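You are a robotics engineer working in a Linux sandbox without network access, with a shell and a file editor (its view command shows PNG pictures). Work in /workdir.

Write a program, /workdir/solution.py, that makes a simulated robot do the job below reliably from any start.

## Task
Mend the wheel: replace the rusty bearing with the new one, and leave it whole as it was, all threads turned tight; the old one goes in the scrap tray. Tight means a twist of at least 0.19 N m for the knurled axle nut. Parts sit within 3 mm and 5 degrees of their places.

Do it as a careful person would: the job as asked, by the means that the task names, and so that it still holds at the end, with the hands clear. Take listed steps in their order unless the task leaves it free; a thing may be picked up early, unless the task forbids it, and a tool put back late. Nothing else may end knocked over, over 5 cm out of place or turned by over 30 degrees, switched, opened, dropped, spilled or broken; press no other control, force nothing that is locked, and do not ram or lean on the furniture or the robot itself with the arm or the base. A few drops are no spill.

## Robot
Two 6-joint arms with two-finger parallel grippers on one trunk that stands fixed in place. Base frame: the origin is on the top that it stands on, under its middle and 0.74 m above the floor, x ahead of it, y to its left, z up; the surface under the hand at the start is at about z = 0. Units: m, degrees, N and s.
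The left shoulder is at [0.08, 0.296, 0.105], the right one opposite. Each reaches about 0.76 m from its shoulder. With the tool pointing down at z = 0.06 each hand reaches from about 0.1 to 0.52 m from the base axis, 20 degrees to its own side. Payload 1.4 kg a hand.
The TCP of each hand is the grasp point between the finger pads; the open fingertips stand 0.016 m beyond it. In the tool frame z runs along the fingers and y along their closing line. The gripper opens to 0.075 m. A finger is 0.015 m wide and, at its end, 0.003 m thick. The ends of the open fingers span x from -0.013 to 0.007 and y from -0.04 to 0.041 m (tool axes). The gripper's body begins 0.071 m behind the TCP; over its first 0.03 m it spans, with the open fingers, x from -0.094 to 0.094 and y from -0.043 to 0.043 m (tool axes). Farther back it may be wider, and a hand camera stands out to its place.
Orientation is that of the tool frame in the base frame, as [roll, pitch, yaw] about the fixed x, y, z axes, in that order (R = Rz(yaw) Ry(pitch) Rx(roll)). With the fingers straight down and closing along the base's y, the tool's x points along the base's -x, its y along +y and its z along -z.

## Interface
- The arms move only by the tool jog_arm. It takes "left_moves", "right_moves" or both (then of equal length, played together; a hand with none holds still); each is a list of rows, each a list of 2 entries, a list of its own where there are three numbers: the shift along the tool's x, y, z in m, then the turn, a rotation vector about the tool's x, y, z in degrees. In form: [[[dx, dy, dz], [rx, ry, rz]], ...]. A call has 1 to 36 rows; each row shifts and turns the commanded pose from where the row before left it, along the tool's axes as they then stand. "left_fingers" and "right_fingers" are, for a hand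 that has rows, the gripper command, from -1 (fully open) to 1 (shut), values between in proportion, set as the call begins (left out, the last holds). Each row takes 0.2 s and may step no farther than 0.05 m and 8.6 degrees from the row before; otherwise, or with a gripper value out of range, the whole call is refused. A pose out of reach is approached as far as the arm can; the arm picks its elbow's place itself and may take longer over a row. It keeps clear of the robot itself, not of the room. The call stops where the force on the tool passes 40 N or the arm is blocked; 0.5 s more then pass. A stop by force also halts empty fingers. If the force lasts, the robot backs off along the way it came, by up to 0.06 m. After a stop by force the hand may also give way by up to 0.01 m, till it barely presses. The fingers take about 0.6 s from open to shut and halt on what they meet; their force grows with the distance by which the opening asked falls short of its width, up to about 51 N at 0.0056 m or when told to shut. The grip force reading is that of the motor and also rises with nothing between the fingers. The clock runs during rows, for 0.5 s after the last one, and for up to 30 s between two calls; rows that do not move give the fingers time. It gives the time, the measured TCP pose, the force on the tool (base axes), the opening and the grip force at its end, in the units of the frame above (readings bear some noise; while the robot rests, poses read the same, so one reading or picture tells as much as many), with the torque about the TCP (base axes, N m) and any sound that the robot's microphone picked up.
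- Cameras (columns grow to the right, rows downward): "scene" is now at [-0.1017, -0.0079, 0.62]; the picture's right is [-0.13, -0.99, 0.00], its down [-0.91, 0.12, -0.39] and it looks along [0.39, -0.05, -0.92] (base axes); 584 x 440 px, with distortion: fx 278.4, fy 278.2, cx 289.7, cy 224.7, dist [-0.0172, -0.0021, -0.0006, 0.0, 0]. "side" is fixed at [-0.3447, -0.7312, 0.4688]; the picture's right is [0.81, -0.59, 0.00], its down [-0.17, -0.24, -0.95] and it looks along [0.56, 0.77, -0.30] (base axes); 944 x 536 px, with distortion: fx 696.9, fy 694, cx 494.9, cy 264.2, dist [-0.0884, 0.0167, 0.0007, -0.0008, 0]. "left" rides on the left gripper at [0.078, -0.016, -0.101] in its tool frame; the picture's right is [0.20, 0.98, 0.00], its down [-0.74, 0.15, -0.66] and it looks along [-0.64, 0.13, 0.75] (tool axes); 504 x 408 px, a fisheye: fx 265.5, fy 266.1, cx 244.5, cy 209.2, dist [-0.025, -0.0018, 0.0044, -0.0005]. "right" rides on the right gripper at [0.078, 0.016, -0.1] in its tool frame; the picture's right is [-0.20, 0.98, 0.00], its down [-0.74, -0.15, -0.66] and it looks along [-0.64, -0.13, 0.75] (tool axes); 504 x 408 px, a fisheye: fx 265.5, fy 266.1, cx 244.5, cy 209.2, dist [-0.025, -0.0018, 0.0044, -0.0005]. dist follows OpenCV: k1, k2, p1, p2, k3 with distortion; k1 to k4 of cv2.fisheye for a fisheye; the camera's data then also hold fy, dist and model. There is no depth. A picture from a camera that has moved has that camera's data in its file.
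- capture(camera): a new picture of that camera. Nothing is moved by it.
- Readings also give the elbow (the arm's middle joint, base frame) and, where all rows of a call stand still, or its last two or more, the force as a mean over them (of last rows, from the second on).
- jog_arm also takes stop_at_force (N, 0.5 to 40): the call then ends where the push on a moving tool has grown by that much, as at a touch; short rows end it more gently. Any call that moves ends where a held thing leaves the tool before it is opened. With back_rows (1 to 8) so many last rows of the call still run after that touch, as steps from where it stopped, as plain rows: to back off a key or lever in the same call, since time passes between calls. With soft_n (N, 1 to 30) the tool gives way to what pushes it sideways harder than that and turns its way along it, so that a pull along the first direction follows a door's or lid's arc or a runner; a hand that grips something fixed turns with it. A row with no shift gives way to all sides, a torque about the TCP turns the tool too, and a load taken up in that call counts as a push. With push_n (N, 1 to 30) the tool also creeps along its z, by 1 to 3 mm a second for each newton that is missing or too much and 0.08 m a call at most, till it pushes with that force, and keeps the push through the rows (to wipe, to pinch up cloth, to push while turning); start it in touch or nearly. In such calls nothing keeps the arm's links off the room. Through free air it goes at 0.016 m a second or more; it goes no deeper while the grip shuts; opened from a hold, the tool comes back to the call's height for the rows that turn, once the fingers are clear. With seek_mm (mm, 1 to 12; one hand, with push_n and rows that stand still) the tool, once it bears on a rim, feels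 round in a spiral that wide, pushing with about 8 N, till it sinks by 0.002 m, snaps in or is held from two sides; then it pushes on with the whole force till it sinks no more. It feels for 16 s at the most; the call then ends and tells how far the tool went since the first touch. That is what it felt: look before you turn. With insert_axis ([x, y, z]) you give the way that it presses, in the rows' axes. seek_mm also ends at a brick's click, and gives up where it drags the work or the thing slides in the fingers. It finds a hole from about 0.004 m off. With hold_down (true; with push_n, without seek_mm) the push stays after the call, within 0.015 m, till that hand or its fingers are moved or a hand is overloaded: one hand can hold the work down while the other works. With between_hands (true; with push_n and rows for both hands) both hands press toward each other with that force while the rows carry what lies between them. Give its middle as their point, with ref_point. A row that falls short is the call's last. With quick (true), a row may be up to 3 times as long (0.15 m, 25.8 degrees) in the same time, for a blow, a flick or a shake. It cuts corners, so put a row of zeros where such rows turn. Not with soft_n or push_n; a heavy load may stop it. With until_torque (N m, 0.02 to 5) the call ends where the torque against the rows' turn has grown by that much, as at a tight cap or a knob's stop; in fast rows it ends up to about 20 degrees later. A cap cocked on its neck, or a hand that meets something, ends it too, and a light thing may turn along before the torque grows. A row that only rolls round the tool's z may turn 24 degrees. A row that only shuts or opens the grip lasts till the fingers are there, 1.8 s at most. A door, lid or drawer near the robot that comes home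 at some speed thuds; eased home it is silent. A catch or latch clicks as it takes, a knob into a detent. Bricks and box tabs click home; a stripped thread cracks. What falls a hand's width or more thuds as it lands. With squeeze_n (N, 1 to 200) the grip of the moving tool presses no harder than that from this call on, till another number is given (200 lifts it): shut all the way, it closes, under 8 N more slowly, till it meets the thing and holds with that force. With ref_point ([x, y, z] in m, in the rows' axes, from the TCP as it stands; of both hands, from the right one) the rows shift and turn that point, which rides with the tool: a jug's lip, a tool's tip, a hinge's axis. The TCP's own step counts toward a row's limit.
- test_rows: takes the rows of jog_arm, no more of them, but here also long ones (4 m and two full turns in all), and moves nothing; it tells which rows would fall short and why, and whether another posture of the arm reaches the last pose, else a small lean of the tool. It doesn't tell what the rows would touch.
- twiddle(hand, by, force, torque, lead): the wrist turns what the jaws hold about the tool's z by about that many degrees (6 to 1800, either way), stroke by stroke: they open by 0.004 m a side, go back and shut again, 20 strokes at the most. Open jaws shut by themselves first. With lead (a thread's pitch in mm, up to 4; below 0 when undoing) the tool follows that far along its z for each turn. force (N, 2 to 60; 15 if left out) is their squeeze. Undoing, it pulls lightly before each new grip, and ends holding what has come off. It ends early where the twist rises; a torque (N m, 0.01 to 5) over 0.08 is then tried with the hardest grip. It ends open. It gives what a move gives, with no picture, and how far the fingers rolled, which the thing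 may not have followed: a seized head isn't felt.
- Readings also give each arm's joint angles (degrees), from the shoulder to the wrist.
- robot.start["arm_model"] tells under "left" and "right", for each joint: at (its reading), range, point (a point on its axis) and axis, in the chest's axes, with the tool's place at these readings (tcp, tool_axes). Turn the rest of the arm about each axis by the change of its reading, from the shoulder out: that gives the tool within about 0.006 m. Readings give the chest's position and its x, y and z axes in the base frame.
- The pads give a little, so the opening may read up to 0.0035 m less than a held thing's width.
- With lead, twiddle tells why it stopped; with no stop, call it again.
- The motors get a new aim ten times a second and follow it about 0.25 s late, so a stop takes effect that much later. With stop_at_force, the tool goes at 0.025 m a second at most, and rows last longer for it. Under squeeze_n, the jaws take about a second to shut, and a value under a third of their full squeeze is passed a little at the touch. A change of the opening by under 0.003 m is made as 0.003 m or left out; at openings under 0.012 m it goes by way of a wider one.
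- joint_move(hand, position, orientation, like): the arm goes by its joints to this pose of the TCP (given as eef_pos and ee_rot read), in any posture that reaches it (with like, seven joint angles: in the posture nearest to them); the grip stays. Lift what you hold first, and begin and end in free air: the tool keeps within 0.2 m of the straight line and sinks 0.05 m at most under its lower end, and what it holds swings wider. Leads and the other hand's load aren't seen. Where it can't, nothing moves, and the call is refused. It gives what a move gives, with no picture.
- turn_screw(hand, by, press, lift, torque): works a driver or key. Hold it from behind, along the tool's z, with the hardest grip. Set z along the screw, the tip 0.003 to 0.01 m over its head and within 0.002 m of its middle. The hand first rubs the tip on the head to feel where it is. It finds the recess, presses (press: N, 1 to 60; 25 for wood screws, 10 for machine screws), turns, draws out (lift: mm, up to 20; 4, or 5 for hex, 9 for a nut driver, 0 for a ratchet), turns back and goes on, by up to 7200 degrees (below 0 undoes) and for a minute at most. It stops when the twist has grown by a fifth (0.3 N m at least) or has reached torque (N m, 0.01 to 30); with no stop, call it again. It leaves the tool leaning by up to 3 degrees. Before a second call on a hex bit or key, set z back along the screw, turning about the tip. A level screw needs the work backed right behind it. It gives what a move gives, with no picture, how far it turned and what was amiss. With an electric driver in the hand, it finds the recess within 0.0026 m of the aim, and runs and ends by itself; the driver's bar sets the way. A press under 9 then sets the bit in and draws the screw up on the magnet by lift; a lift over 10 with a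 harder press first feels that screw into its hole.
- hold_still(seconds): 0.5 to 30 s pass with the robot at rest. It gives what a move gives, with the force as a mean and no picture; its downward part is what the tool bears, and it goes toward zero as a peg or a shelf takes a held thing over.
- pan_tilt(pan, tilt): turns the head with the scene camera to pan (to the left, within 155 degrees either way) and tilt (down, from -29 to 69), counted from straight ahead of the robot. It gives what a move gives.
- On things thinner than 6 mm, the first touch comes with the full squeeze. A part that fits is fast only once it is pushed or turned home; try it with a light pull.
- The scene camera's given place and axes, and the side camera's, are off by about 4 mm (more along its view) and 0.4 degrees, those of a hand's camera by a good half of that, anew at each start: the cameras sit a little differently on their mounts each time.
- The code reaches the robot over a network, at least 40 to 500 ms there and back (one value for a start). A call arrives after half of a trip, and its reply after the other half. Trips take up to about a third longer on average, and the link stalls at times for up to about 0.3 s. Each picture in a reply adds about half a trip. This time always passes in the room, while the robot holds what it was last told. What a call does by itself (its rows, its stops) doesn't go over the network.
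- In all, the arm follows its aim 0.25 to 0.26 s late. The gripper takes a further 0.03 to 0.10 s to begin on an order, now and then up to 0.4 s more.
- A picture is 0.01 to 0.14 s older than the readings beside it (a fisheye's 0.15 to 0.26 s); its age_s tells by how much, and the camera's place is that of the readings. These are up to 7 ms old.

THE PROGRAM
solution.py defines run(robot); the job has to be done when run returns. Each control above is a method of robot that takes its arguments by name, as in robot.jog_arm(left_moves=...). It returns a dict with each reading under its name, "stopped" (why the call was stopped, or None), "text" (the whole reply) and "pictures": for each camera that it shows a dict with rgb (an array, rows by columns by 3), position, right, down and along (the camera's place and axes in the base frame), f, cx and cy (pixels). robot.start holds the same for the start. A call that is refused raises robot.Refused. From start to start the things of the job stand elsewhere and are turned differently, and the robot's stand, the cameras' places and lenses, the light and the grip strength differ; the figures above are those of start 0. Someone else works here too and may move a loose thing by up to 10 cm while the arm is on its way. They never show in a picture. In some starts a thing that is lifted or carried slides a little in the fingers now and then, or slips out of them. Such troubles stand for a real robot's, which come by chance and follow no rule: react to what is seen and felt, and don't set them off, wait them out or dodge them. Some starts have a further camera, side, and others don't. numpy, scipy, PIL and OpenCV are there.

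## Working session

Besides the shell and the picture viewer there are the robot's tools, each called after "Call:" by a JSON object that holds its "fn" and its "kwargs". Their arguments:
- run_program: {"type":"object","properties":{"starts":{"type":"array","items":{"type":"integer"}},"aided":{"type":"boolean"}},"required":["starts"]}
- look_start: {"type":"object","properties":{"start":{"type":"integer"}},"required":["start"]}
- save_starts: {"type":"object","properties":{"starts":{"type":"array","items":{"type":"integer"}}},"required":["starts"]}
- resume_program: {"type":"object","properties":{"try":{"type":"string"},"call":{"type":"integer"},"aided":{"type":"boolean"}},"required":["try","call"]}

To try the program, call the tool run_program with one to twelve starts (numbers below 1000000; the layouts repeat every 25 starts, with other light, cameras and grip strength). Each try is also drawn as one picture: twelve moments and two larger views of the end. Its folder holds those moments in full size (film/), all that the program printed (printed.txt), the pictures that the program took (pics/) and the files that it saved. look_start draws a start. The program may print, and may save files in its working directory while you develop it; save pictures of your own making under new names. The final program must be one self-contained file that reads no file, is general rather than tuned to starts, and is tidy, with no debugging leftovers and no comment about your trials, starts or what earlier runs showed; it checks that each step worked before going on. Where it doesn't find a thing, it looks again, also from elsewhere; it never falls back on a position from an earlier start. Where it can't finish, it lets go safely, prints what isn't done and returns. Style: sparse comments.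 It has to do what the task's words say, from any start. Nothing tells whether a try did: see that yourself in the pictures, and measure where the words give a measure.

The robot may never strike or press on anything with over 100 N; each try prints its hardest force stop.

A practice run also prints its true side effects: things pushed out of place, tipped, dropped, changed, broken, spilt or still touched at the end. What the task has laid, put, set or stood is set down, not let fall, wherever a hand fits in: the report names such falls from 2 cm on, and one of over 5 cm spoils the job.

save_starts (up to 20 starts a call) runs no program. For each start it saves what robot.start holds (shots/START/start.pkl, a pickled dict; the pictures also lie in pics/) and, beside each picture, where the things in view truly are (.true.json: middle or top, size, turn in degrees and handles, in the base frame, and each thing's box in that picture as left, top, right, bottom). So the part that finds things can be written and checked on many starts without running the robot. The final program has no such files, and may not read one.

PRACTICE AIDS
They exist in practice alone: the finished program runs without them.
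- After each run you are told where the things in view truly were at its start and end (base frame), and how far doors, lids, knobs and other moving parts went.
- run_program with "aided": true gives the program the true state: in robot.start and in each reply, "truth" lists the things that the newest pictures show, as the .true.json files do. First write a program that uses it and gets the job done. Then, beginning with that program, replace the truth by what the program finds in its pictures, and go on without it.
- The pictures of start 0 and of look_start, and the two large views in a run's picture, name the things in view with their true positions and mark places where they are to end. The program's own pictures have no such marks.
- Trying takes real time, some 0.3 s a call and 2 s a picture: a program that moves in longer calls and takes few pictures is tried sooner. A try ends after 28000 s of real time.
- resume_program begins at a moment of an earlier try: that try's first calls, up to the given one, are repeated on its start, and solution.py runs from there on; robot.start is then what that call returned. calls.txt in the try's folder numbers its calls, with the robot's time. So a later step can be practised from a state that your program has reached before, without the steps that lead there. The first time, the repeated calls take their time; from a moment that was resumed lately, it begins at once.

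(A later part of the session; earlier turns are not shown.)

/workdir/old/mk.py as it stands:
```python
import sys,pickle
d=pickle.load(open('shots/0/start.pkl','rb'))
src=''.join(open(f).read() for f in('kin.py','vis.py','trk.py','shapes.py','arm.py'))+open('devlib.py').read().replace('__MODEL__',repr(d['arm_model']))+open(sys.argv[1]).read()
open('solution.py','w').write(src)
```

```bash
cd /workdir; ls; ls runs | tail -10; wc -l src/*.py; cat mk.py
```

```text
a.txt
arm.py
b.txt
devlib.py
dv.py
ed.py
exp_18.py
exp_18b.py
exp_18c.py
exp_18d.py
exp_drift.py
exp_keep.py
exp_nut.py
exp_plan.py
fing.py
fing2.py
kin.py
lst.py
m.png
m2.png
mk.py
mkexp.py
mkonly.sh
mont.py
obs.pkl
off.py
old
pics
reach.py
rp.py
runs
shapes.py
shots
sm.sh
solution.py
src
start0
t_18.py
t_all.py
t_bad.py
t_bias.py
t_case.py
t_case2.py
t_dish.py
t_floor.py
t_fr.py
t_fr2.py
t_keep.py
t_keep2.py
t_keep3.py
t_keep4.py
t_lie.py
t_lies2.py
t_lies3.py
t_own.py
t_pics.py
t_pole.py
t_px.py
t_shape.py
t_survey.py
t_truck.py
t_truck2.py
t_wheel.py
top.py
trk.py
vis.py
z1.py
063_start163
064_start156
065_start156
066_start18
066_start193
066_start30
066_start43
066_start5
066_start55
067_start30
  114 src/a_geo.py
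  146 src/b_parts.py
  231 src/c_see.py
  310 src/d_arm.py
  893 src/e_job.py
  134 src/z_dev.py
 1828 total
"""mk.py final | dev [stop=N] [resume=runs/X/ckNN.pkl]"""
import sys,pickle,glob,base64
src=''.join(open(f).read() for f in sorted(glob.glob('src/[a-y]_*.py')))
if sys.argv[1]=='final':
    src=''.join(l for l in src.splitlines(True) if '#DEV' not in l)
else:
    o=dict(a.split('=') for a in sys.argv[2:]); res=None
    if 'resume' in o:
        b=open(o['resume'],'rb').read(); res=base64.b64encode(b).decode(); print('call',pickle.loads(b)['calls'])
    src+=open('src/z_dev.py').read().replace('__MODEL__',repr(pickle.load(open('shots/0/start.pkl','rb'))['arm_model'])).replace('__RESUME__',repr(res)).replace('__STOP__',o.get('stop','None')).replace('__ONLY__',o.get('only','0')).replace('__LOST__',repr(o.get('lost'))).replace('__UNDO__','['+o.get('undo','')+']')
open('solution.py','w').write(src); compile(src,'solution.py','exec'); print(len(src.splitlines()),'lines')
```

```bash
cd /workdir; cat src/a_geo.py src/b_parts.py
```

```text
"""Mends the sack truck wheel: strips the axle, swaps the rusty bearing and builds the stack up again."""
from contextlib import suppress
from itertools import permutations, product

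import cv2
import numpy as np
from scipy.spatial.transform import Rotation

UP = np.array([0.0, 0.0, 1.0])
LEVEL = np.array([1.0, 1.0, 0.0])
norm = np.linalg.norm


class Trouble(Exception):
    pass


class Slipped(Trouble):
    pass


class Beyond(Trouble):
    """This hand cannot find or reach the part; the other one may."""


# Geometry

def unit(v):
    return v / norm(v, axis=-1, keepdims=True)


def ramp(x, lo, hi):
    return np.clip((x - lo) / (hi - lo), 0, 1)


def rotv(v):
    return Rotation.from_rotvec(v).as_matrix()


def logr(R):
    return Rotation.from_matrix(R).as_rotvec()


def toward(heading):
    return np.array([np.cos(np.radians(heading)), np.sin(np.radians(heading)), 0.0])


def heading_of(v):
    return np.degrees(np.arctan2(v[1], v[0]))


def frame(axis):
    x = unit(np.cross([0.0, 1.0, 0.0], axis) if abs(axis[1]) < 0.9 else np.cross(axis, UP))
    return np.column_stack([x, np.cross(axis, x), axis])


def circle(middle, axis, radius, count=12):
    return middle + radius * np.array([toward(360 * i / count) for i in range(count)]) @ frame(axis).T


def tool(yaw, tilt):
    """Fingers down, the camera facing the heading yaw; tilt swings the fingers toward that heading."""
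    return Rotation.from_euler('ZY', [yaw, 180 - tilt], degrees=True).as_matrix()


class Chain:
    def __init__(self, model, chest):
        self.used = [i for i, a in enumerate(model['axis']) if norm(a) > 0.5]
        self.at = np.radians(model['at'])[self.used]
        self.low, self.high = np.radians(model['range'])[self.used].T
        self.points = np.array(model['point'])[self.used] + chest
        self.axes = unit(np.array(model['axis'])[self.used])
        self.skews = [np.cross(np.eye(3), a) for a in self.axes]
        self.tcp = np.array(model['tcp']) + chest
        self.R = Rotation.from_matrix(np.array(model['tool_axes']).T).as_matrix()

    def links(self, q):
        """The tool's pose, and a point and the axis of each joint."""
        R, t, points, axes = np.eye(3), np.zeros(3), [], []
        for p, a, K, d in zip(self.points, self.axes, self.skews, q - self.at):
            points.append(R @ p + t)
            axes.append(R @ a)
            S = np.eye(3) + np.sin(d) * K + (1 - np.cos(d)) * K @ K
            t = t + R @ (p - S @ p)
            R = R @ S
        return R @ self.tcp + t, R @ self.R, np.array(points), np.array(axes)

    def forward(self, q):
        p, R, points, axes = self.links(q)
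        return p, R, np.vstack([np.cross(axes, p - points).T, axes.T])

    def guess(self, p, R):
        d = p - 0.15 * R[:, 2] - 0.044 * R[:, 0] - self.points[0]
        heading = np.arctan2(d[1], d[0])
        twist = (np.arctan2(-R[0, 1], R[1, 1]) - heading + np.pi) % (2 * np.pi) - np.pi
        return np.r_[heading * np.sign(self.axes[0, 2]), np.radians([10, 105, 55, 90]), twist * np.sign(self.axes[5, 2])]

    def inverse(self, p, R, q):
        """Joint angles near q for a pose, whatever the joints' ranges; None if it is beyond the arm."""
        weight = np.array([1, 1, 1, 0.2, 0.2, 0.2])
        for _ in range(30):
            here, axes, J = self.forward(q)
            e = np.r_[p - here, logr(R @ axes.T)] * weight
            if norm(e) < 1e-5:
                return q
            J = J * weight[:, None]
            dq = np.linalg.solve(J.T @ J + 1e-4 * np.eye(6), J.T @ e)
            q = q + dq * min(1, 0.4 / np.abs(dq).max())
        return None

    def slack(self, q):
        return -np.inf if q is None else np.degrees(np.minimum(q - self.low, self.high - q).min())


# The parts

RED, DARK, STEEL, BLUE, GOLD, GREEN, RUST, NONE, OUTSIDE, MIRROR = range(10)


class Shape:
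    """A turned part; its outline is given as (radius, height, material of the face that follows) in mm."""

    def __init__(self, *outline):
        points = np.array(outline, float)
        self.a = points[:, :2] / 1000
        self.b = np.roll(self.a, -1, axis=0)
        self.material = points[:, 2].astype(int)
        self.radius, self.height = self.a.max(0)

    def cast(self, o, d):
        (r0, z0), (r1, z1) = self.a.T, self.b.T
        flat = z1 == z0
        k = (r1 - r0) / np.where(flat, 1, z1 - z0)
        dz = np.where(np.abs(d[:, 2:]) < 1e-9, 1e-9, d[:, 2:])
        dd, od, oo = (d[:, :2] ** 2).sum(1, keepdims=True), d[:, :2] @ o[:2, None], o[:2] @ o[:2]
        m = r0 + k * (o[2] - z0)
        A, B, C = dd - (k * dz) ** 2, od - m * k * dz, oo - m * m
        with np.errstate(invalid='ignore', divide='ignore'):
            root = np.sqrt(B * B - A * C)
            best = np.full(A.shape, np.inf)
            for t in ((-B - root) / A, (-B + root) / A):
                z = o[2] + t * dz
                best = np.where(~flat & (t > 0) & ((z - z0) * (z - z1) <= 0), np.minimum(best, t), best)
            t = (z0 - o[2]) / dz
            r = np.sqrt(oo + 2 * t * od + t * t * dd)
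            best = np.where(flat & (t > 0) & ((r - r0) * (r - r1) <= 0), t, best)
        return best.min(1), self.material[best.argmin(1)]

    def contour(self, eye, spacing):
        """Points and tangents of its circles and of its flanks' outlines as seen from eye."""
        P, T = [], []
        for (r0, z0), (r1, z1) in zip(self.a, self.b):
            if r0 > 0:
                a = np.linspace(0, 2 * np.pi, int(np.clip(2 * np.pi * r0 / spacing, 16, 120)), endpoint=False)
                P.append(np.c_[r0 * np.cos(a), r0 * np.sin(a), np.full(len(a), z0)])
                T.append(np.c_[-np.sin(a), np.cos(a), 0 * a])
            if abs(z1 - z0) > 0.002 and r0 > 0:
                c = (r0 + (r1 - r0) / (z1 - z0) * (eye[2] - z0)) / (norm(eye[:2]) + 1e-9)
                for side in (-1, 1) if abs(c) < 1 else ():
                    a = np.arctan2(eye[1], eye[0]) + side * np.arccos(c)
                    p0, p1 = (np.array([r * np.cos(a), r * np.sin(a), z]) for r, z in ((r0, z0), (r1, z1)))
                    n = int(abs(z1 - z0) / spacing) + 1
                    P.append(p0 + np.outer(np.arange(n) + 0.5, p1 - p0) / n)
                    T.append(np.tile(unit(p1 - p0), (n, 1)))
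        return np.vstack(P), np.vstack(T)


class Body:
    """Shapes on one axis, each with the height of its foot."""

    def __init__(self, shapes, foot, axis=UP):
        self.shapes, self.foot, self.axis = shapes, np.array(foot, float), np.array(axis, float)
        self.middle = max((z + 0.75 * s.height for s, z in shapes if s is not AXLE), default=0.0)
        self.spread = np.zeros((5, 5))

    def at(self, z):
        return self.foot + z * self.axis

    @property
    def centre(self):
        return self.at(self.middle)

    @property
    def lean(self):
        return np.degrees(np.arccos(np.clip(self.axis[2], -1, 1)))

    def carried(self, p, R):
        return Body(self.shapes, p + R @ self.foot, R @ self.axis)

    def within(self, p, R):
        return self.carried(-R.T @ p, R.T)

    def distance(self, P):
        z = (P - self.foot) @ self.axis
        r = norm(P - self.foot - np.outer(z, self.axis), axis=1)
        outlines = [np.float32(shape.a + [0, foot]) for shape, foot in self.shapes]
        return -np.max([[cv2.pointPolygonTest(outline, point, True) for point in zip(r, z)] for outline in outlines], axis=0)

    def cast(self, eye, d):
        """Depth and material along each ray. A polished flank mirrors the table, unless it is tipped toward the ceiling."""
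        F = frame(self.axis)
        t, m = map(np.array, zip(*(s.cast((eye - self.at(z)) @ F, d @ F) for s, z in self.shapes)))
        m[m == MIRROR] = STEEL if abs(self.axis[2]) < 0.7 else NONE
        return t.min(0), m[t.argmin(0), np.arange(len(d))]

    def contour(self, eye, spacing):
        F = frame(self.axis)
        found = [(*s.contour((eye - self.at(z)) @ F, spacing), z) for s, z in self.shapes]
        return np.vstack([P @ F.T + self.at(z) for P, _, z in found]), np.vstack([T @ F.T for _, T, _ in found])


class Part:
    """seat: height of its foot on the axle; the pads take it at the height grip, where it is so wide."""

    def __init__(self, name, shape, seat, grip, width, weight=0.0, play=0.013):
        self.name, self.shape, self.seat, self.grip, self.width, self.weight = name, shape, seat, grip, width, weight
        self.opening, self.small = min(width + 2 * play, 0.075), shape.radius < 0.03

    def body(self, foot, axis=UP):
        return Body([(self.shape, 0.0)], foot, axis)

    def lying(self, place, axis):
        """The part with that axis, lying where the pads would take it if it stood on place."""
        half = self.shape.height / 2
        return self.body(place + self.grip * UP - (half + (self.grip - half) * axis[2]) * axis, axis)

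    def place_of(self, body):
        return body.foot - self.lying(0 * UP, body.axis).foot


def ring(bore, radius, height, material):
    return Shape(*((r, z, material) for r, z in (
        (bore + 1, 0), (bore, 1), (bore, height - 1), (bore + 1, height),
        (radius - 1, height), (radius, height - 1), (radius, 1), (radius - 1, 0))))


AXLE = Shape((0, 143, STEEL), (5, 143, NONE), (5, 128, STEEL), (8, 128, NONE), (8, 119, NONE), (10, 117, NONE),
             (10, 34, NONE), (0, 34, NONE))
STAND = Shape((0, 34, GREEN), (18, 34, GREEN), (18, 8, GREEN), (48, 8, GREEN), (48, 0, GREEN), (0, 0, GREEN))
BEARING = Shape((10.5, 1, NONE), (10.5, 15, NONE), (11.2, 16, STEEL), (13, 16, BLUE), (18, 16, STEEL), (20.2, 16, MIRROR),
                (21, 15, MIRROR), (21, 1, MIRROR), (20.2, 0, STEEL), (18, 0, BLUE), (13, 0, STEEL), (11.2, 0, NONE))
BEARING_ON_EDGE = ring(0, 12, 16, STEEL)
RUSTY = Part('rusty bearing', ring(10.5, 21, 16, RUST), 0.034, 0.0085, 0.041)
SPARE = Part('new bearing', BEARING, 0.034, 0.009, 0.041, play=0.01)
WHEEL = Part('wheel', Shape(
    (21.5, 49, RED), (21.5, 56, RED), (27, 56, RED), (27, 31, RED), (55, 31, RED), (55, 46, RED), (61, 46, DARK),
    (72, 47, DARK), (78.5, 41, DARK), (80, 28, DARK), (78.5, 15, DARK), (72, 9, DARK), (61, 10, RED), (55, 10, RED),
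    (55, 25, RED), (27, 25, RED), (27, 0, RED), (21.5, 0, RED), (21.5, 7, RED), (14, 7, RED), (14, 49, RED)),
    0.043, 0.043, 0.053, weight=5.2)
OUTER = Part('outer bearing', BEARING, 0.092, 0.0155, 0.041)
COLLAR = Part('collar', ring(10.4, 15.8, 10, DARK), 0.108, 0.009, 0.031)
NUT = Part('nut', Shape((8.7, 0, GOLD), (8.7, 16, GOLD), (19.1, 16, GOLD), (19.8, 15.3, GOLD), (19.8, 4, GOLD), (16, 4, GOLD),
                        (16, 0, GOLD)), 0.119, 0.011, 0.039)
CAP = Part('cap', Shape((0, 18, RED), (11.8, 18, RED), (14.8, 15, RED), (14.8, 0, RED), (5, 0, RED), (5, 10, RED), (0, 10, RED)),
           0.135, 0.0115, 0.029)
PITCH = 0.0015
TRAY_HALF, TRAY_RIM, TRAY_FLOOR = np.array([0.07, 0.05]), 0.036, 0.004
LEAFLET_HALF, LEAFLET_DEPTH, LEAFLET_TOP, LEAFLET_SLOPE = 0.21, 0.2, 0.265, np.radians(63)
```

```bash
cd /workdir; cat src/c_see.py
```

```text
# Seeing

WOOD = np.array([0.16, -0.2])


def tint(rgb):
    return np.log((rgb[..., ::2] + 6) / (rgb[..., 1:2] + 6))


def balance(colour, true_tint):
    u, v = np.exp(np.clip(true_tint - tint(colour), -0.25, 0.25))
    return np.array([u, 1, v], np.float32)


def materials(rgb):
    """How much each colour is like each material."""
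    (u, v), top = np.moveaxis(tint(rgb), -1, 0), rgb.max(-1)
    grey = ramp(u - v, 0.33, 0.15) * ramp(np.abs(u), 0.3, 0.15) * ramp(v - u, 0.45, 0.2)
    red = ramp(u + np.minimum(v, 0), 0.15, 0.45)
    return np.stack([
        red,
        np.maximum(ramp(top, 130, 70) * grey, ramp(top, 42, 26) * (1 - red)),
        ramp(top, 60, 120) * grey,
        ramp(v - u, 0.1, 0.45),
        ramp(v, -0.4, -0.7) * ramp(u + v, 0.1, -0.2),
        ramp(u, -0.14, -0.3) * ramp(v, 0.2, 0.05),
        ramp(u + v, -0.03, 0.06) * ramp(u, 0.0, 0.06) * ramp(u, 0.65, 0.45),
        0 * u], -1)


class View:
    def __init__(self, pic, gain=1.0):
        self.rgb = cv2.GaussianBlur(np.asarray(pic['rgb'], np.float32) * gain, (0, 0), 0.6)
        self.eye = np.array(pic['position'], float)
        self.R = Rotation.from_matrix(np.column_stack([pic['right'], pic['down'], pic['along']])).as_matrix()
        self.f = np.array([pic['f'], pic.get('fy', pic['f'])])
        self.c = np.array([pic['cx'], pic['cy']])
        self.k = np.r_[pic.get('dist', []), np.zeros(5)][:5]
        self.fisheye = pic.get('model') == 'fisheye'
        self.hidden = np.zeros(self.rgb.shape[:2], np.uint8)

    def carry(self, p, R):
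        self.eye, self.R = p + R @ self.eye, R @ self.R

    def distort(self, x):
        k, r2 = self.k, np.minimum((x ** 2).sum(-1, keepdims=True), 3.0)
        if self.fisheye:
            return x * (1 + r2 * (k[0] + r2 * (k[1] + r2 * (k[2] + r2 * k[3]))))
        p = k[[3, 2]]
        return x * (1 + r2 * (k[0] + r2 * (k[1] + r2 * k[4])) + 2 * (x @ p)[..., None]) + r2 * p

    def project(self, P):
        X = (P - self.eye) @ self.R
        if self.fisheye:
            r = norm(X[..., :2], axis=-1, keepdims=True) + 1e-12
            x = X[..., :2] / r * np.minimum(np.arctan2(r, X[..., 2:]), 1.6)
        else:
            x = X[..., :2] / np.maximum(X[..., 2:], 1e-3)
        return self.distort(x) * self.f + self.c

    def pixel(self, p):
        return norm(p - self.eye) / self.f[0]

    def rays(self, uv):
        x = y = (uv - self.c) / self.f
        for _ in range(6):
            x = x + y - self.distort(x)
        t = norm(x, axis=-1, keepdims=True) + 1e-12
        d = np.concatenate([x * np.sin(t) / t, np.cos(t)] if self.fisheye else [x, 1 + 0 * t], -1)
        return unit(d) @ self.R.T

    def sample(self, uv, image=None):
        u, v = np.moveaxis(uv.astype(np.float32), -1, 0)
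        return cv2.remap(self.rgb if image is None else image, u, v, cv2.INTER_LINEAR, borderMode=cv2.BORDER_REPLICATE)

    def usable(self, uv):
        h, w = self.hidden.shape
        ok = (uv > 3).all(-1) & (uv < [w - 4, h - 4]).all(-1)
        if self.fisheye:
            ok &= norm((uv - self.c) / self.f, axis=-1) < 0.95
        ij = np.rint(uv * ok[..., None]).astype(int)
        return ok & (self.hidden[ij[..., 1], ij[..., 0]] == 0)

    def hide(self, P):
        hull = cv2.convexHull(np.rint(self.project(P)).astype(np.int32))
        cv2.fillConvexPoly(self.hidden, hull, 1)
        cv2.polylines(self.hidden, [hull], True, 1, 5)


def level_grid(half, step):
    a = step * np.arange(-int(half / step), int(half / step) + 1)
    return np.stack(np.meshgrid(a, a, [0.0], indexing='ij'), -1)[:, :, 0]


class Plan:
    """A picture redrawn from above, on the level of the point centre."""

    def __init__(self, view, centre, half, step):
        self.points, self.step = centre + level_grid(half, step), step
        uv = view.project(self.points)
        self.rgb, self.seen = view.sample(uv), view.usable(uv).astype(np.float32)
        self.like = materials(self.rgb)

    def mean(self, values, mask):
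        total, count = (cv2.filter2D(np.float32(x), -1, np.float32(mask), borderType=cv2.BORDER_CONSTANT)
                        for x in (values * self.seen, self.seen))
        return total / np.maximum(count, 0.6 * mask.sum())

    def match(self, labels):
        """How well a pattern of materials fits around each point."""
        kinds = np.unique(labels[labels < NONE])
        return np.mean([self.mean(self.like[..., m], labels == m) - self.mean(self.like[..., m], (labels != m) & (labels < OUTSIDE))
                        for m in kinds], axis=0)

    def rounds(self, shape, count=4):
        """The likeliest places of an upright shape, with their scores."""
        grid = level_grid(shape.radius + 0.012, self.step)
        t, labels = shape.cast(10 * UP, unit(grid.reshape(-1, 3) - 10 * UP))
        labels = np.where(np.isfinite(t), labels, NONE).reshape(grid.shape[:2])
        score, found = self.match(np.where(norm(grid, axis=-1) > shape.radius + 0.012, OUTSIDE, labels)), []
        for _ in range(count):
            place = self.points.reshape(-1, 3)[score.argmax()]
            found.append((score.max(), place * LEVEL))
            score = np.where(norm(self.points - place, axis=-1) < 1.5 * shape.radius, -1, score)
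        return found

    def oblong(self, material, half, band, yaws):
        """The best place and yaw of a rectangle; band is the other-coloured margin behind, ahead and at the sides."""
        grid, best = level_grid(norm(half) + 1.5 * max(band), self.step), (-1, None, None)
        for yaw in yaws:
            x, y = grid @ toward(yaw), np.abs(grid @ toward(yaw + 90))
            around = (x > -half[0] - band[0]) & (x < half[0] + band[1]) & (y < half[1] + band[2])
            score = self.match(np.where((np.abs(x) < half[0]) & (y < half[1]), material, np.where(around, NONE, OUTSIDE)))
            if score.max() > best[0]:
                best = score.max(), self.points.reshape(-1, 3)[score.argmax()] * LEVEL, yaw
        return best


def cast(view, bodies, uv):
    d = view.rays(uv)
    t, m = np.full(len(d), np.inf), np.full(len(d), NONE)
    for body in bodies:
        tb, mb = body.cast(view.eye, d)
        m, t = np.where(tb < t, mb, m), np.minimum(t, tb)
    return t, m


def borders(view, body, others, creases):
    """The body's visible borders: points, normals in the picture and the materials on both sides.
    Creases are the edges that have the same material on both sides."""
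    P, T = body.contour(view.eye, 3 * view.pixel(body.centre))
    uv = view.project(P)
    n = unit(view.project(P + 1e-4 * T) - uv + 1e-12)[:, ::-1] * [1, -1]
    P, uv, n = (x[view.usable(uv)] for x in (P, uv, n))
    bodies = [body, *others]
    (ta, a), (tb, b) = (cast(view, bodies, uv + s * n) for s in (-0.15, 0.15))
    depth = norm(P - view.eye, axis=1) - np.minimum(ta, tb)
    keep = np.where(a != b, depth < 0.004, creases & (depth < 0.001))
    P, uv, n, a, b = (x[keep] for x in (P, uv, n, a, b))
    keep = (cast(view, bodies, uv - 2 * n)[1] == a) & (cast(view, bodies, uv + 2 * n)[1] == b)
    return [x[keep] for x in (P, n, a, b)]


def find_steps(view, uv, n, a, b, reach):
    """The offset along each normal to the best step from material a to b, and how clear that is."""
    t = np.arange(-reach - 3, reach + 3.25, 0.5)
    colour = view.sample(uv[:, None] + t[:, None] * n[:, None])
    like, row = materials(colour), np.arange(len(uv))
    side = like[row, :, a] - like[row, :, b]
    k = np.arange(6, len(t) - 6)
    step, shading = (sum(x[:, k - s] - x[:, k + s] for s in (2, 3, 4)) for x in (side, np.log(colour.max(-1) + 10)))
    step = step / np.where((a == NONE) | (b == NONE), 3, 4.5)[:, None]
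    step[a == b] = (0.7 * np.abs(shading) * np.maximum(like[row, :, a][:, k], (a == NONE)[:, None]))[a == b].clip(0, 0.7)
    root = np.sqrt(colour + 4)
    change = norm(root[:, 2:] - root[:, :-2], axis=2)
    best = (np.maximum(step, 0) * np.sqrt(change[:, k - 1]) * (1 - 0.5 * (t[k] / reach) ** 2)).argmax(1)
    profile = colour[row[:, None], k[best, None] + np.arange(-4, 5)]
    jump = profile[:, -1] - profile[:, 0]
    slope = np.maximum((np.diff(profile, axis=1) * jump[:, None]).sum(2), 0) ** 2 + 1e-9
    offset = t[k[best]] + slope @ (np.arange(-3.5, 4) * 0.5) / slope.sum(1)
    return offset, ramp(step[row, best], 0.1, 0.5) * ramp(norm(jump, axis=1), 6, 20)


def track(view, body, others=(), reaches=(12, 6, 3, 2, 2), loose=0.01, lean=4.0, creases=False):
    """Fits the body's place and axis to the picture; returns the share of its borders that were found."""
    centre0, axis0 = body.centre, body.axis
    F = frame(axis0)[:, :2]
    prior = 1 / np.r_[[loose] * 3, [np.radians(lean)] * 2] ** 2
    TRACKS.append(trace(view, body, others, reaches, loose, lean))  #DEV
    for reach in reaches:
        P, n, a, b = borders(view, body, others, creases)
        if len(P) < 12:
            return 0.0
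        uv = view.project(P)
        offset, clear = find_steps(view, uv, n, a, b, reach)
        moves = [*np.eye(3)] + [np.cross(w, P - body.centre) for w in F.T]
        J = np.column_stack([((view.project(P + 1e-5 * m) - uv) * n).sum(1) / 1e-5 for m in moves])
        drift = np.r_[body.centre - centre0, np.cross(axis0, body.axis) @ F]
        x = np.zeros(5)
        for scale in np.geomspace(reach, max(0.4, reach / 8), 8):
            w = clear / (1 + ((offset - J @ x) / scale) ** 2) ** 2 / max(1, scale) ** 2 * min(1, 100 / len(P))
            information = J.T @ (J * w[:, None]) + np.diag(prior)
            x = np.linalg.solve(information, J.T @ (w * offset) - prior * drift)
        centre = body.centre + x[:3]
        body.axis = unit(rotv(F @ x[3:]) @ body.axis)
        body.foot = centre - body.middle * body.axis
    T = np.eye(5)
    T[3:, 3:] = np.cross(F.T, body.axis).T[:2]
    body.spread = T @ np.linalg.inv(information) @ T.T
    view.last = (P, uv, n, a, b, offset, clear, offset - J @ x)  #DEV
    whole = creases * 2.5 * body.shapes[0][0].radius / view.pixel(body.centre)
    return float(clear @ (np.abs(offset - J @ x) < 1.0)) / max(len(P), whole)


def leaning(lean, heading):
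    return np.cos(np.radians(lean)) * UP + np.sin(np.radians(lean)) * toward(heading)


def tumble(view, part, middle, axes, others, **options):
    """The different fits of the part around that point, beginning from each of the axes, as (quality, body)."""
    fits, height = [], part.shape.height
    for axis in axes:
        seen = part.body(middle - height / 2 * axis, axis)
        quality = track(view, seen, others, creases=part.small, **options)
        if part not in (NUT, CAP) and seen.axis[2] < 0:
            seen = part.body(seen.at(height), -seen.axis)
        if not any(better >= quality and other.axis @ seen.axis > 0.98 for better, other in fits):
            fits.append((quality, seen))
    return fits
```

```bash
cd /workdir; cat src/d_arm.py
```

```text
# The arms

STILL = [[0, 0, 0], [0, 0, 0]]
WIDEST, BLOCKED = 0.075, 0.009
STIFFNESS = np.array([80.0, 80, 80, 40, 10, 10])
LAG = np.array([0, 0, 0, 0.5, 0.5, 0.5])
PAD = np.array([-0.002, 0, 0.01])
# The hand in tool axes, in mm; a finger's y counts from its inner face.
FINGER = np.array([(5, 0, 16), (5, 3, 16), (-4.4, 0, 16), (-4.4, 3, 16), (7, 0, -11), (7, 7, -11), (-28, 0, -11),
                   (-28, 7, -11), (7, 16, -32), (-46, 0, -32), (-46, 16, -32), (7, 25, -54), (-64, 25, -54),
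                   (7, 0, -71), (7, 25, -71), (-79, 0, -71), (-79, 25, -71)]) / 1000
FINGERTIP = np.array([(6.9, 5.4, -6), (4.9, 3, 16), (4.9, 0, 16), (-4.4, 0, 16), (-18.2, 0, 0)]) / 1000
RAIL = np.array([(7, y, z) for y in (-50, 50) for z in (-64, -110)]) / 1000
HAND_BALLS = np.array([(*(34 * toward(a) + [-44, 0, -88]), 18) for a in range(0, 360, 45)]
                      + [(-44, 0, z, 45) for z in (-130, -180, -230)] + [(75, 0, -112, 32), (30, 0, -125, 20)]) / 1000


def pinch(part, tilt, aside=0.0, higher=0.0):
    """The part in tool axes, as a hand with that tilt should hold it."""
    axis = tool(0, tilt).T @ UP
    return part.body(PAD + [0, aside, 0] - (part.grip + higher) * axis, axis)


def tilt_of(hold):
    return np.degrees(np.arctan2(-hold.axis[0], -hold.axis[2]))


def propped(part, hold, tilt):
    """An upright stand-in for the held part, to set it down on its rim with the hand at that tilt."""
    axis, half = tool(0, tilt).T @ UP, part.shape.height / 2
    cos, sin = hold.axis @ axis, norm(np.cross(hold.axis, axis))
    return part.body(hold.at(half) - ((part.shape.a - [0, half]) @ [sin, -cos]).max() * axis, axis)


def stand(hold, foot, R):
    """The tool pose near R that stands what is held upright on foot."""
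    R = rotv(np.cross(R @ hold.axis, UP)) @ R
    return foot - R @ hold.foot, R


def dragged(hold, foot, R):
    """About where the part ends when the finger that stands on it closes."""
    return foot - 0.025 * np.sign(hold.foot[1]) * R[:, 1] * LEVEL


def eased(length, step):
    """Shares of a way, row by row, with a soft start and end."""
    n = int(np.ceil(length / step - 1e-6))
    paces = np.array([0.5] + [1] * (n - 1) + [0.4, 0.1] if n > 1 else [1])
    return np.cumsum(paces) / paces.sum()


def on_finger(points, gap, side):
    return (points + [0, gap / 2, 0]) * [1, side, 1]


class Arm:
    """Poses are true ones: they come from the read joints plus offsets that the hand camera learns, site by site."""

    def __init__(self, robot, name):
        self.robot, self.name = robot, name
        self.chain = Chain(robot.start['arm_model'][name], np.array(robot.start['chest position']))
        self.base = self.chain.points[0] * LEVEL
        self.offset = np.radians([0, 0.5, 0.5, 1.0, 0, 0])
        self.spread = np.diag(np.radians([2.5, 1.2, 1.2, 2.5, 2.0, 2.0]) ** 2)
        self.site, self.sites = 'axle', {}
        self.friction = np.radians([[0.35, 0.7, 0.65, 0.6, 0.55, 0.46], [0.43, 1.0, 1.0, 0.5, 0.64, 0.54]])
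        self.gain, self.camera_shift = 1.0, np.zeros(3)
        self.part = self.hold = None
        self.load, self.width, self.unsure, self.heard = 0.0, 0.0, False, ''
        self.read(robot.start)
        self.aim = self.lead = self.learnt_at = self.q

    def read(self, reply):
        value = {key[len(self.name) + 1:]: np.array(v) for key, v in reply.items() if key.startswith(self.name + '_')}
        self.reading = value['eef_pos'], Rotation.from_euler('xyz', value['ee_rot'], degrees=True).as_matrix()
        self.joints = value['joint angles'].tolist()
        self.q = self.chain.inverse(*self.reading, np.radians(self.joints)[self.chain.used])
        self.gap, self.twist = float(value['finger_gap']), value['moment'][2]
        self.heard += ' '.join(line for line in reply.get('text', '').split('\n') if 'heard' in line)
        self.reply = reply  #DEV

    @property
    def pose(self):
        return self.chain.forward(self.q + self.offset)[:2]

    @property
    def held(self):
        return self.hold.carried(*self.pose)

    def heading(self, p):
        return heading_of(p - self.base)

    def swung(self, q):
        return np.degrees(q[0]) * np.sign(self.chain.axes[0, 2])

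    def perch(self, heading, radius=0.21):
        """Joint positions with the hand high up, at that heading and radius from the arm's base."""
        pose = self.base + [radius, 0, 0.213], tool(0, 14)
        q = self.chain.inverse(*pose, self.chain.guess(*pose))
        return np.r_[np.radians(heading) * np.sign(self.chain.axes[0, 2]), q[1:]]

    def gate(self, heading):
        """A perch on the way to that heading, well away from the trunk."""
        side = np.sign(self.base[1])
        return self.perch(side * max(side * heading, -25), 0.19)

    def solve(self, pose, near=None):
        q = self.chain.inverse(*pose, self.chain.guess(*pose) if near is None else near + self.offset)
        return None if q is None else q - self.offset

    def slack(self, *poses):
        return min(self.chain.slack(self.solve(pose)) for pose in poses)

    def balls(self, q, gap=None):
        """The wrist, the hand and, unless a gap is given, what it holds, as balls (x, y, z, radius)."""
        fingers = np.vstack([on_finger(FINGER, gap or self.gap, side) for side in (-1, 1)])
        balls = [HAND_BALLS, np.c_[fingers, np.full(len(fingers), 0.001)]]
        if self.part and not gap:
            r = self.part.shape.height / 2
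            rim = circle(self.hold.at(r), self.hold.axis, self.part.shape.radius - 0.8 * r)
            balls.append(np.c_[rim, np.full(len(rim), r)])
        balls = np.vstack(balls)
        p, R, points, axes = self.chain.links(q + self.offset)
        motor = points[4] + 0.04 * axes[4] * np.sign(axes[4] @ (points[4] - points[5]))
        return np.vstack([np.c_[p + balls[:, :3] @ R.T, balls[:, 3]], np.c_[[points[3], motor], [0.04, 0.036]]])

    def passes(self, path, then=()):
        """Whether the robot would follow these joint positions without meeting itself."""
        aims = self.aims([*path, *then])[0]
        picks = np.unique(np.linspace(0, len(path) - 1, 36 - len(then)).round().astype(int))
        rows = self.rows([aims[i] for i in picks] + aims[len(path):], np.inf)[0]
        return 'short' not in self.robot.test_rows(**{self.name + '_moves': rows})['text']

    def anchor(self):
        """Makes the commanded pose a known one."""
        p, R = self.reading
        self.aim = self.lead = self.q
        angles = Rotation.from_matrix(R).as_euler('xyz', degrees=True)
        with suppress(self.robot.Refused):
            self.read(self.robot.joint_move(hand=self.name, position=p.tolist(), orientation=angles.tolist(), like=self.joints))

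    def jog(self, rows, opening=None, **options):
        """Returns whether the rows ran out, rather than ending on the torque asked for."""
        if opening is not None:
            options[self.name + '_fingers'] = float(np.clip(1 - 2 * opening / WIDEST, -1, 1))
        reply = self.robot.jog_arm(**{self.name + '_moves': rows}, **options)
        self.read(reply)
        stop, short = reply['stopped'] or '', 'out of reach' in reply['text']
        note(self, reply)  #DEV
        if stop:
            self.aim = self.lead = self.q
        elif short:
            self.anchor()
        if self.part and self.gap < max(self.width - 0.008, 0.005):
            raise Slipped(f'the {self.part.name} slipped out')
        if short or (stop and 'torque grew' not in stop):
            raise Trouble(stop or f'the {self.name} arm fell short')
        return not stop

    def fingers(self, opening):
        self.jog([STILL] * 2, opening)

    def rows(self, aims, scale=1):
        """The rows to these aims and the aim that they end in. The robot rounds rows, so the remainder is carried on."""
        rows, last, aims = [], self.aim, list(aims)
        p0, R0 = self.chain.forward(last)[:2]
        while aims:
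            p, R = self.chain.forward(aims[0])[:2]
            shift, turn = (R0.T @ (p - p0)).round(4), np.degrees(logr(R0.T @ R)).round(1)
            if norm(shift) > 0.049 * scale or norm(turn) > 8.5 * scale:
                aims.insert(0, (last + aims[0]) / 2)
            else:
                rows.append([shift.tolist(), turn.tolist()])
                p0, R0, last = p0 + R0 @ shift, R0 @ rotv(np.radians(turn)), aims.pop(0)
        end = self.chain.inverse(p0, R0, last)
        return rows, last if end is None else end

    def aims(self, path, push=0.0):
        """What to command for these joint positions: the aims lead by the joints' friction, lag and sag."""
        aims, lead, last, way = [], self.lead, self.q, np.zeros(6)
        for q in path:
            step = q - last
            moving = np.abs(step) > np.radians(0.025)
            way = np.where(moving, step + way * (way * step > 0), way)
            last = np.where(moving, q, last)
            lead = np.where(moving, q + np.where(step > 0, self.friction[0], -self.friction[1]), lead)
            sag = self.chain.forward(q)[2][2] * (self.load - push) / STIFFNESS
            aims.append(np.clip(lead + sag + LAG * step, self.chain.low + 0.003, self.chain.high - 0.003))
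        return aims, lead, way

    def drive(self, path, push=0.0, free=0.0, **options):
        """Follows joint positions; a move through free air corrects the friction by the share free of its error."""
        if any(self.chain.slack(q) < -4 for q in path):
            raise Trouble(f'the {self.name} arm cannot reach that far')
        q0 = self.q  #DEV
        aims, self.lead, way = self.aims([*path, path[-1]], push)
        rows, self.aim = self.rows(aims, 3 if options.get('quick') else 1)
        rows.append(STILL)
        finished = all(self.jog(rows[i:i + 36], **options) for i in range(0, len(rows), 36))
        DRIVES.append((self.name, DEV['clock'], q0, path[-1], way, self.aim, self.q, free, self.load, push, self.friction, finished, self.part and self.part.name))  #DEV
        if free:
            short = np.clip(path[-1] - self.q, -0.01, 0.01) * free
            self.friction = np.clip(self.friction + [short * (way > 0), -short * (way < 0)], 0.001, 0.03)
        return finished

    def follow(self, poses, **options):
        path = [self.q]
        for pose in poses:
            path.append(self.solve(pose, path[-1]))
            if path[-1] is None:
                raise Trouble(f'the {self.name} arm cannot reach that far')
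        return self.drive(path[1:], **options)

    def move(self, pose, step=0.015, **options):
        (p0, R0), (p, R) = self.pose, pose
        turn = logr(R0.T @ R)
        shares = eased(max(norm(p - p0) / step, np.degrees(norm(turn)) / 4), 1)
        return self.follow([(p0 + s * (p - p0), R0 @ rotv(s * turn)) for s in shares], **options)

    def settle(self, pose, within, **options):
        """Moves, and again until the hand is that close to the pose or proves blocked; returns how far off it ends."""
        self.move(pose, **options)
        for _ in range(2):
            log('  settle', (self.pose[0] - pose[0]) * 1000, np.degrees(logr(self.pose[1] @ pose[1].T)))  #DEV
            if within < norm(self.pose[0] - pose[0]) < BLOCKED:
                self.move(pose, free=0.6)
        return norm(self.pose[0] - pose[0])

    def rise(self, height, **options):
        """Goes straight up, as far toward that height of the TCP as the arm reaches."""
        p, R = self.pose
        for z in np.arange(height, p[2], -0.01):
            if self.chain.slack(self.solve((p * LEVEL + z * UP, R), self.q)) > 1:
                return self.move((p * LEVEL + z * UP, R), **options)

    def let_go(self, opening):
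        self.part = self.hold = None
        self.load, self.lead = 0.0, self.q
        rows, self.aim = self.rows([self.q])
        self.jog(rows)
        self.fingers(opening)

    def hand_view(self, pic):
        """The picture with its camera in tool axes."""
        view, (p, R) = View(pic, self.gain), self.reading
        view.carry(self.camera_shift - R.T @ p, R.T)
        return view

    def glance(self):
        return self.hand_view(self.robot.capture(camera=self.name)['pictures'][self.name])

    def look(self):
        view = self.glance()
        for side in (-1, 1):
            finger = on_finger(FINGER, self.gap, side)
            view.hide(finger[:8])
            view.hide(finger[4:])
        view.hide(RAIL)
        view.carry(*self.pose)
        return view

    def check_camera(self, views):
        """Learns from the open grey fingers where the camera really sits, and its colour cast."""
        view, steps = views[-1], np.arange(-13, 13.1, 0.25)
        shifts = np.stack(np.meshgrid(steps, steps), -1).reshape(-1, 2)
        glow = np.mean([np.log(np.maximum(v.rgb[..., 0] - 0.5 * v.rgb[..., 2], 0) + 15) for v in views], axis=0)
        found, slopes, backs = [], [], []
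        for side in (-1, 1):
            corners, counts = on_finger(FINGERTIP, self.gap, side), (14, 3, 4, 12)
            T = np.repeat(np.diff(corners, axis=0), counts, axis=0)
            P = np.repeat(corners[:-1], counts, axis=0) + T * np.concatenate([(np.arange(n) + 0.5) / n for n in counts])[:, None]
            uv = view.project(P)
            n = unit(view.project(P + 0.01 * T) - uv)[:, ::-1] * [-side, side]
            outside, inside = (view.sample(uv + shifts[:, None] + s * n, glow) for s in (1, -1))
            found.append(shifts[np.clip(outside - inside, -0.3, 0.5).mean(1).argmax()])
            tip = on_finger(np.array([0.004, 0.001, 0.01]), self.gap, side)
            slopes.append((view.project(tip + 1e-5 * np.eye(3)) - view.project(tip)).T / 1e-5)
            backs += [on_finger(np.array([0.007, y, z]), self.gap, side) for y in (0.008, 0.014) for z in (-0.04, -0.05, -0.06)]
        J, found = np.vstack(slopes), np.concatenate(found)
        shift = np.linalg.lstsq(J, found, rcond=None)[0]
        log(self.name, 'camera', shift * 1000, 'res %.2f' % np.abs(J @ shift - found).max())  #DEV
        if np.abs(J @ shift - found).max() < 1.5:
            self.camera_shift = -shift
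        greys = [v.sample(view.project(np.array([backs])))[0] for v in views]
        self.gain = balance(np.median(np.vstack(greys), axis=0), 0.0)

    def work_at(self, site):
        if site != self.site:
            self.sites[self.site] = self.offset, self.spread, self.learnt_at
            self.offset, self.spread, self.learnt_at = self.sites.get(site, self.sites[self.site])
            self.site = site

    def learn(self, seen, known, play=0.0002):
        """Shifts the offsets so that what was seen lies where it is known to be, within play; returns it in that place."""
        gone = np.degrees(np.abs(self.q - self.learnt_at))
        spread = self.spread + np.diag(np.radians(0.05 + 0.1 * np.tanh(gone) + 0.008 * gone.max()) ** 2)
        noise = seen.spread + np.diag(np.square([play, play, 0.0002, 0.003, 0.003]))
        seen, start = seen.within(*self.pose), self.offset
        for _ in range(3):
            p, R, J = self.chain.forward(self.q + self.offset)
            body = seen.carried(p, R)
            H = np.vstack([J[:3] + np.cross(J[3:].T, body.centre - p).T, np.cross(J[3:].T, body.axis).T[:2]])
            miss = np.r_[known.centre - body.centre, (known.axis - body.axis)[:2]]
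            K = spread @ H.T @ np.linalg.inv(H @ spread @ H.T + noise)
            self.offset = start + K @ (miss + H @ (self.offset - start))
        self.spread, self.learnt_at = (np.eye(6) - K @ H) @ spread, self.q
        return seen.carried(*self.pose)
```

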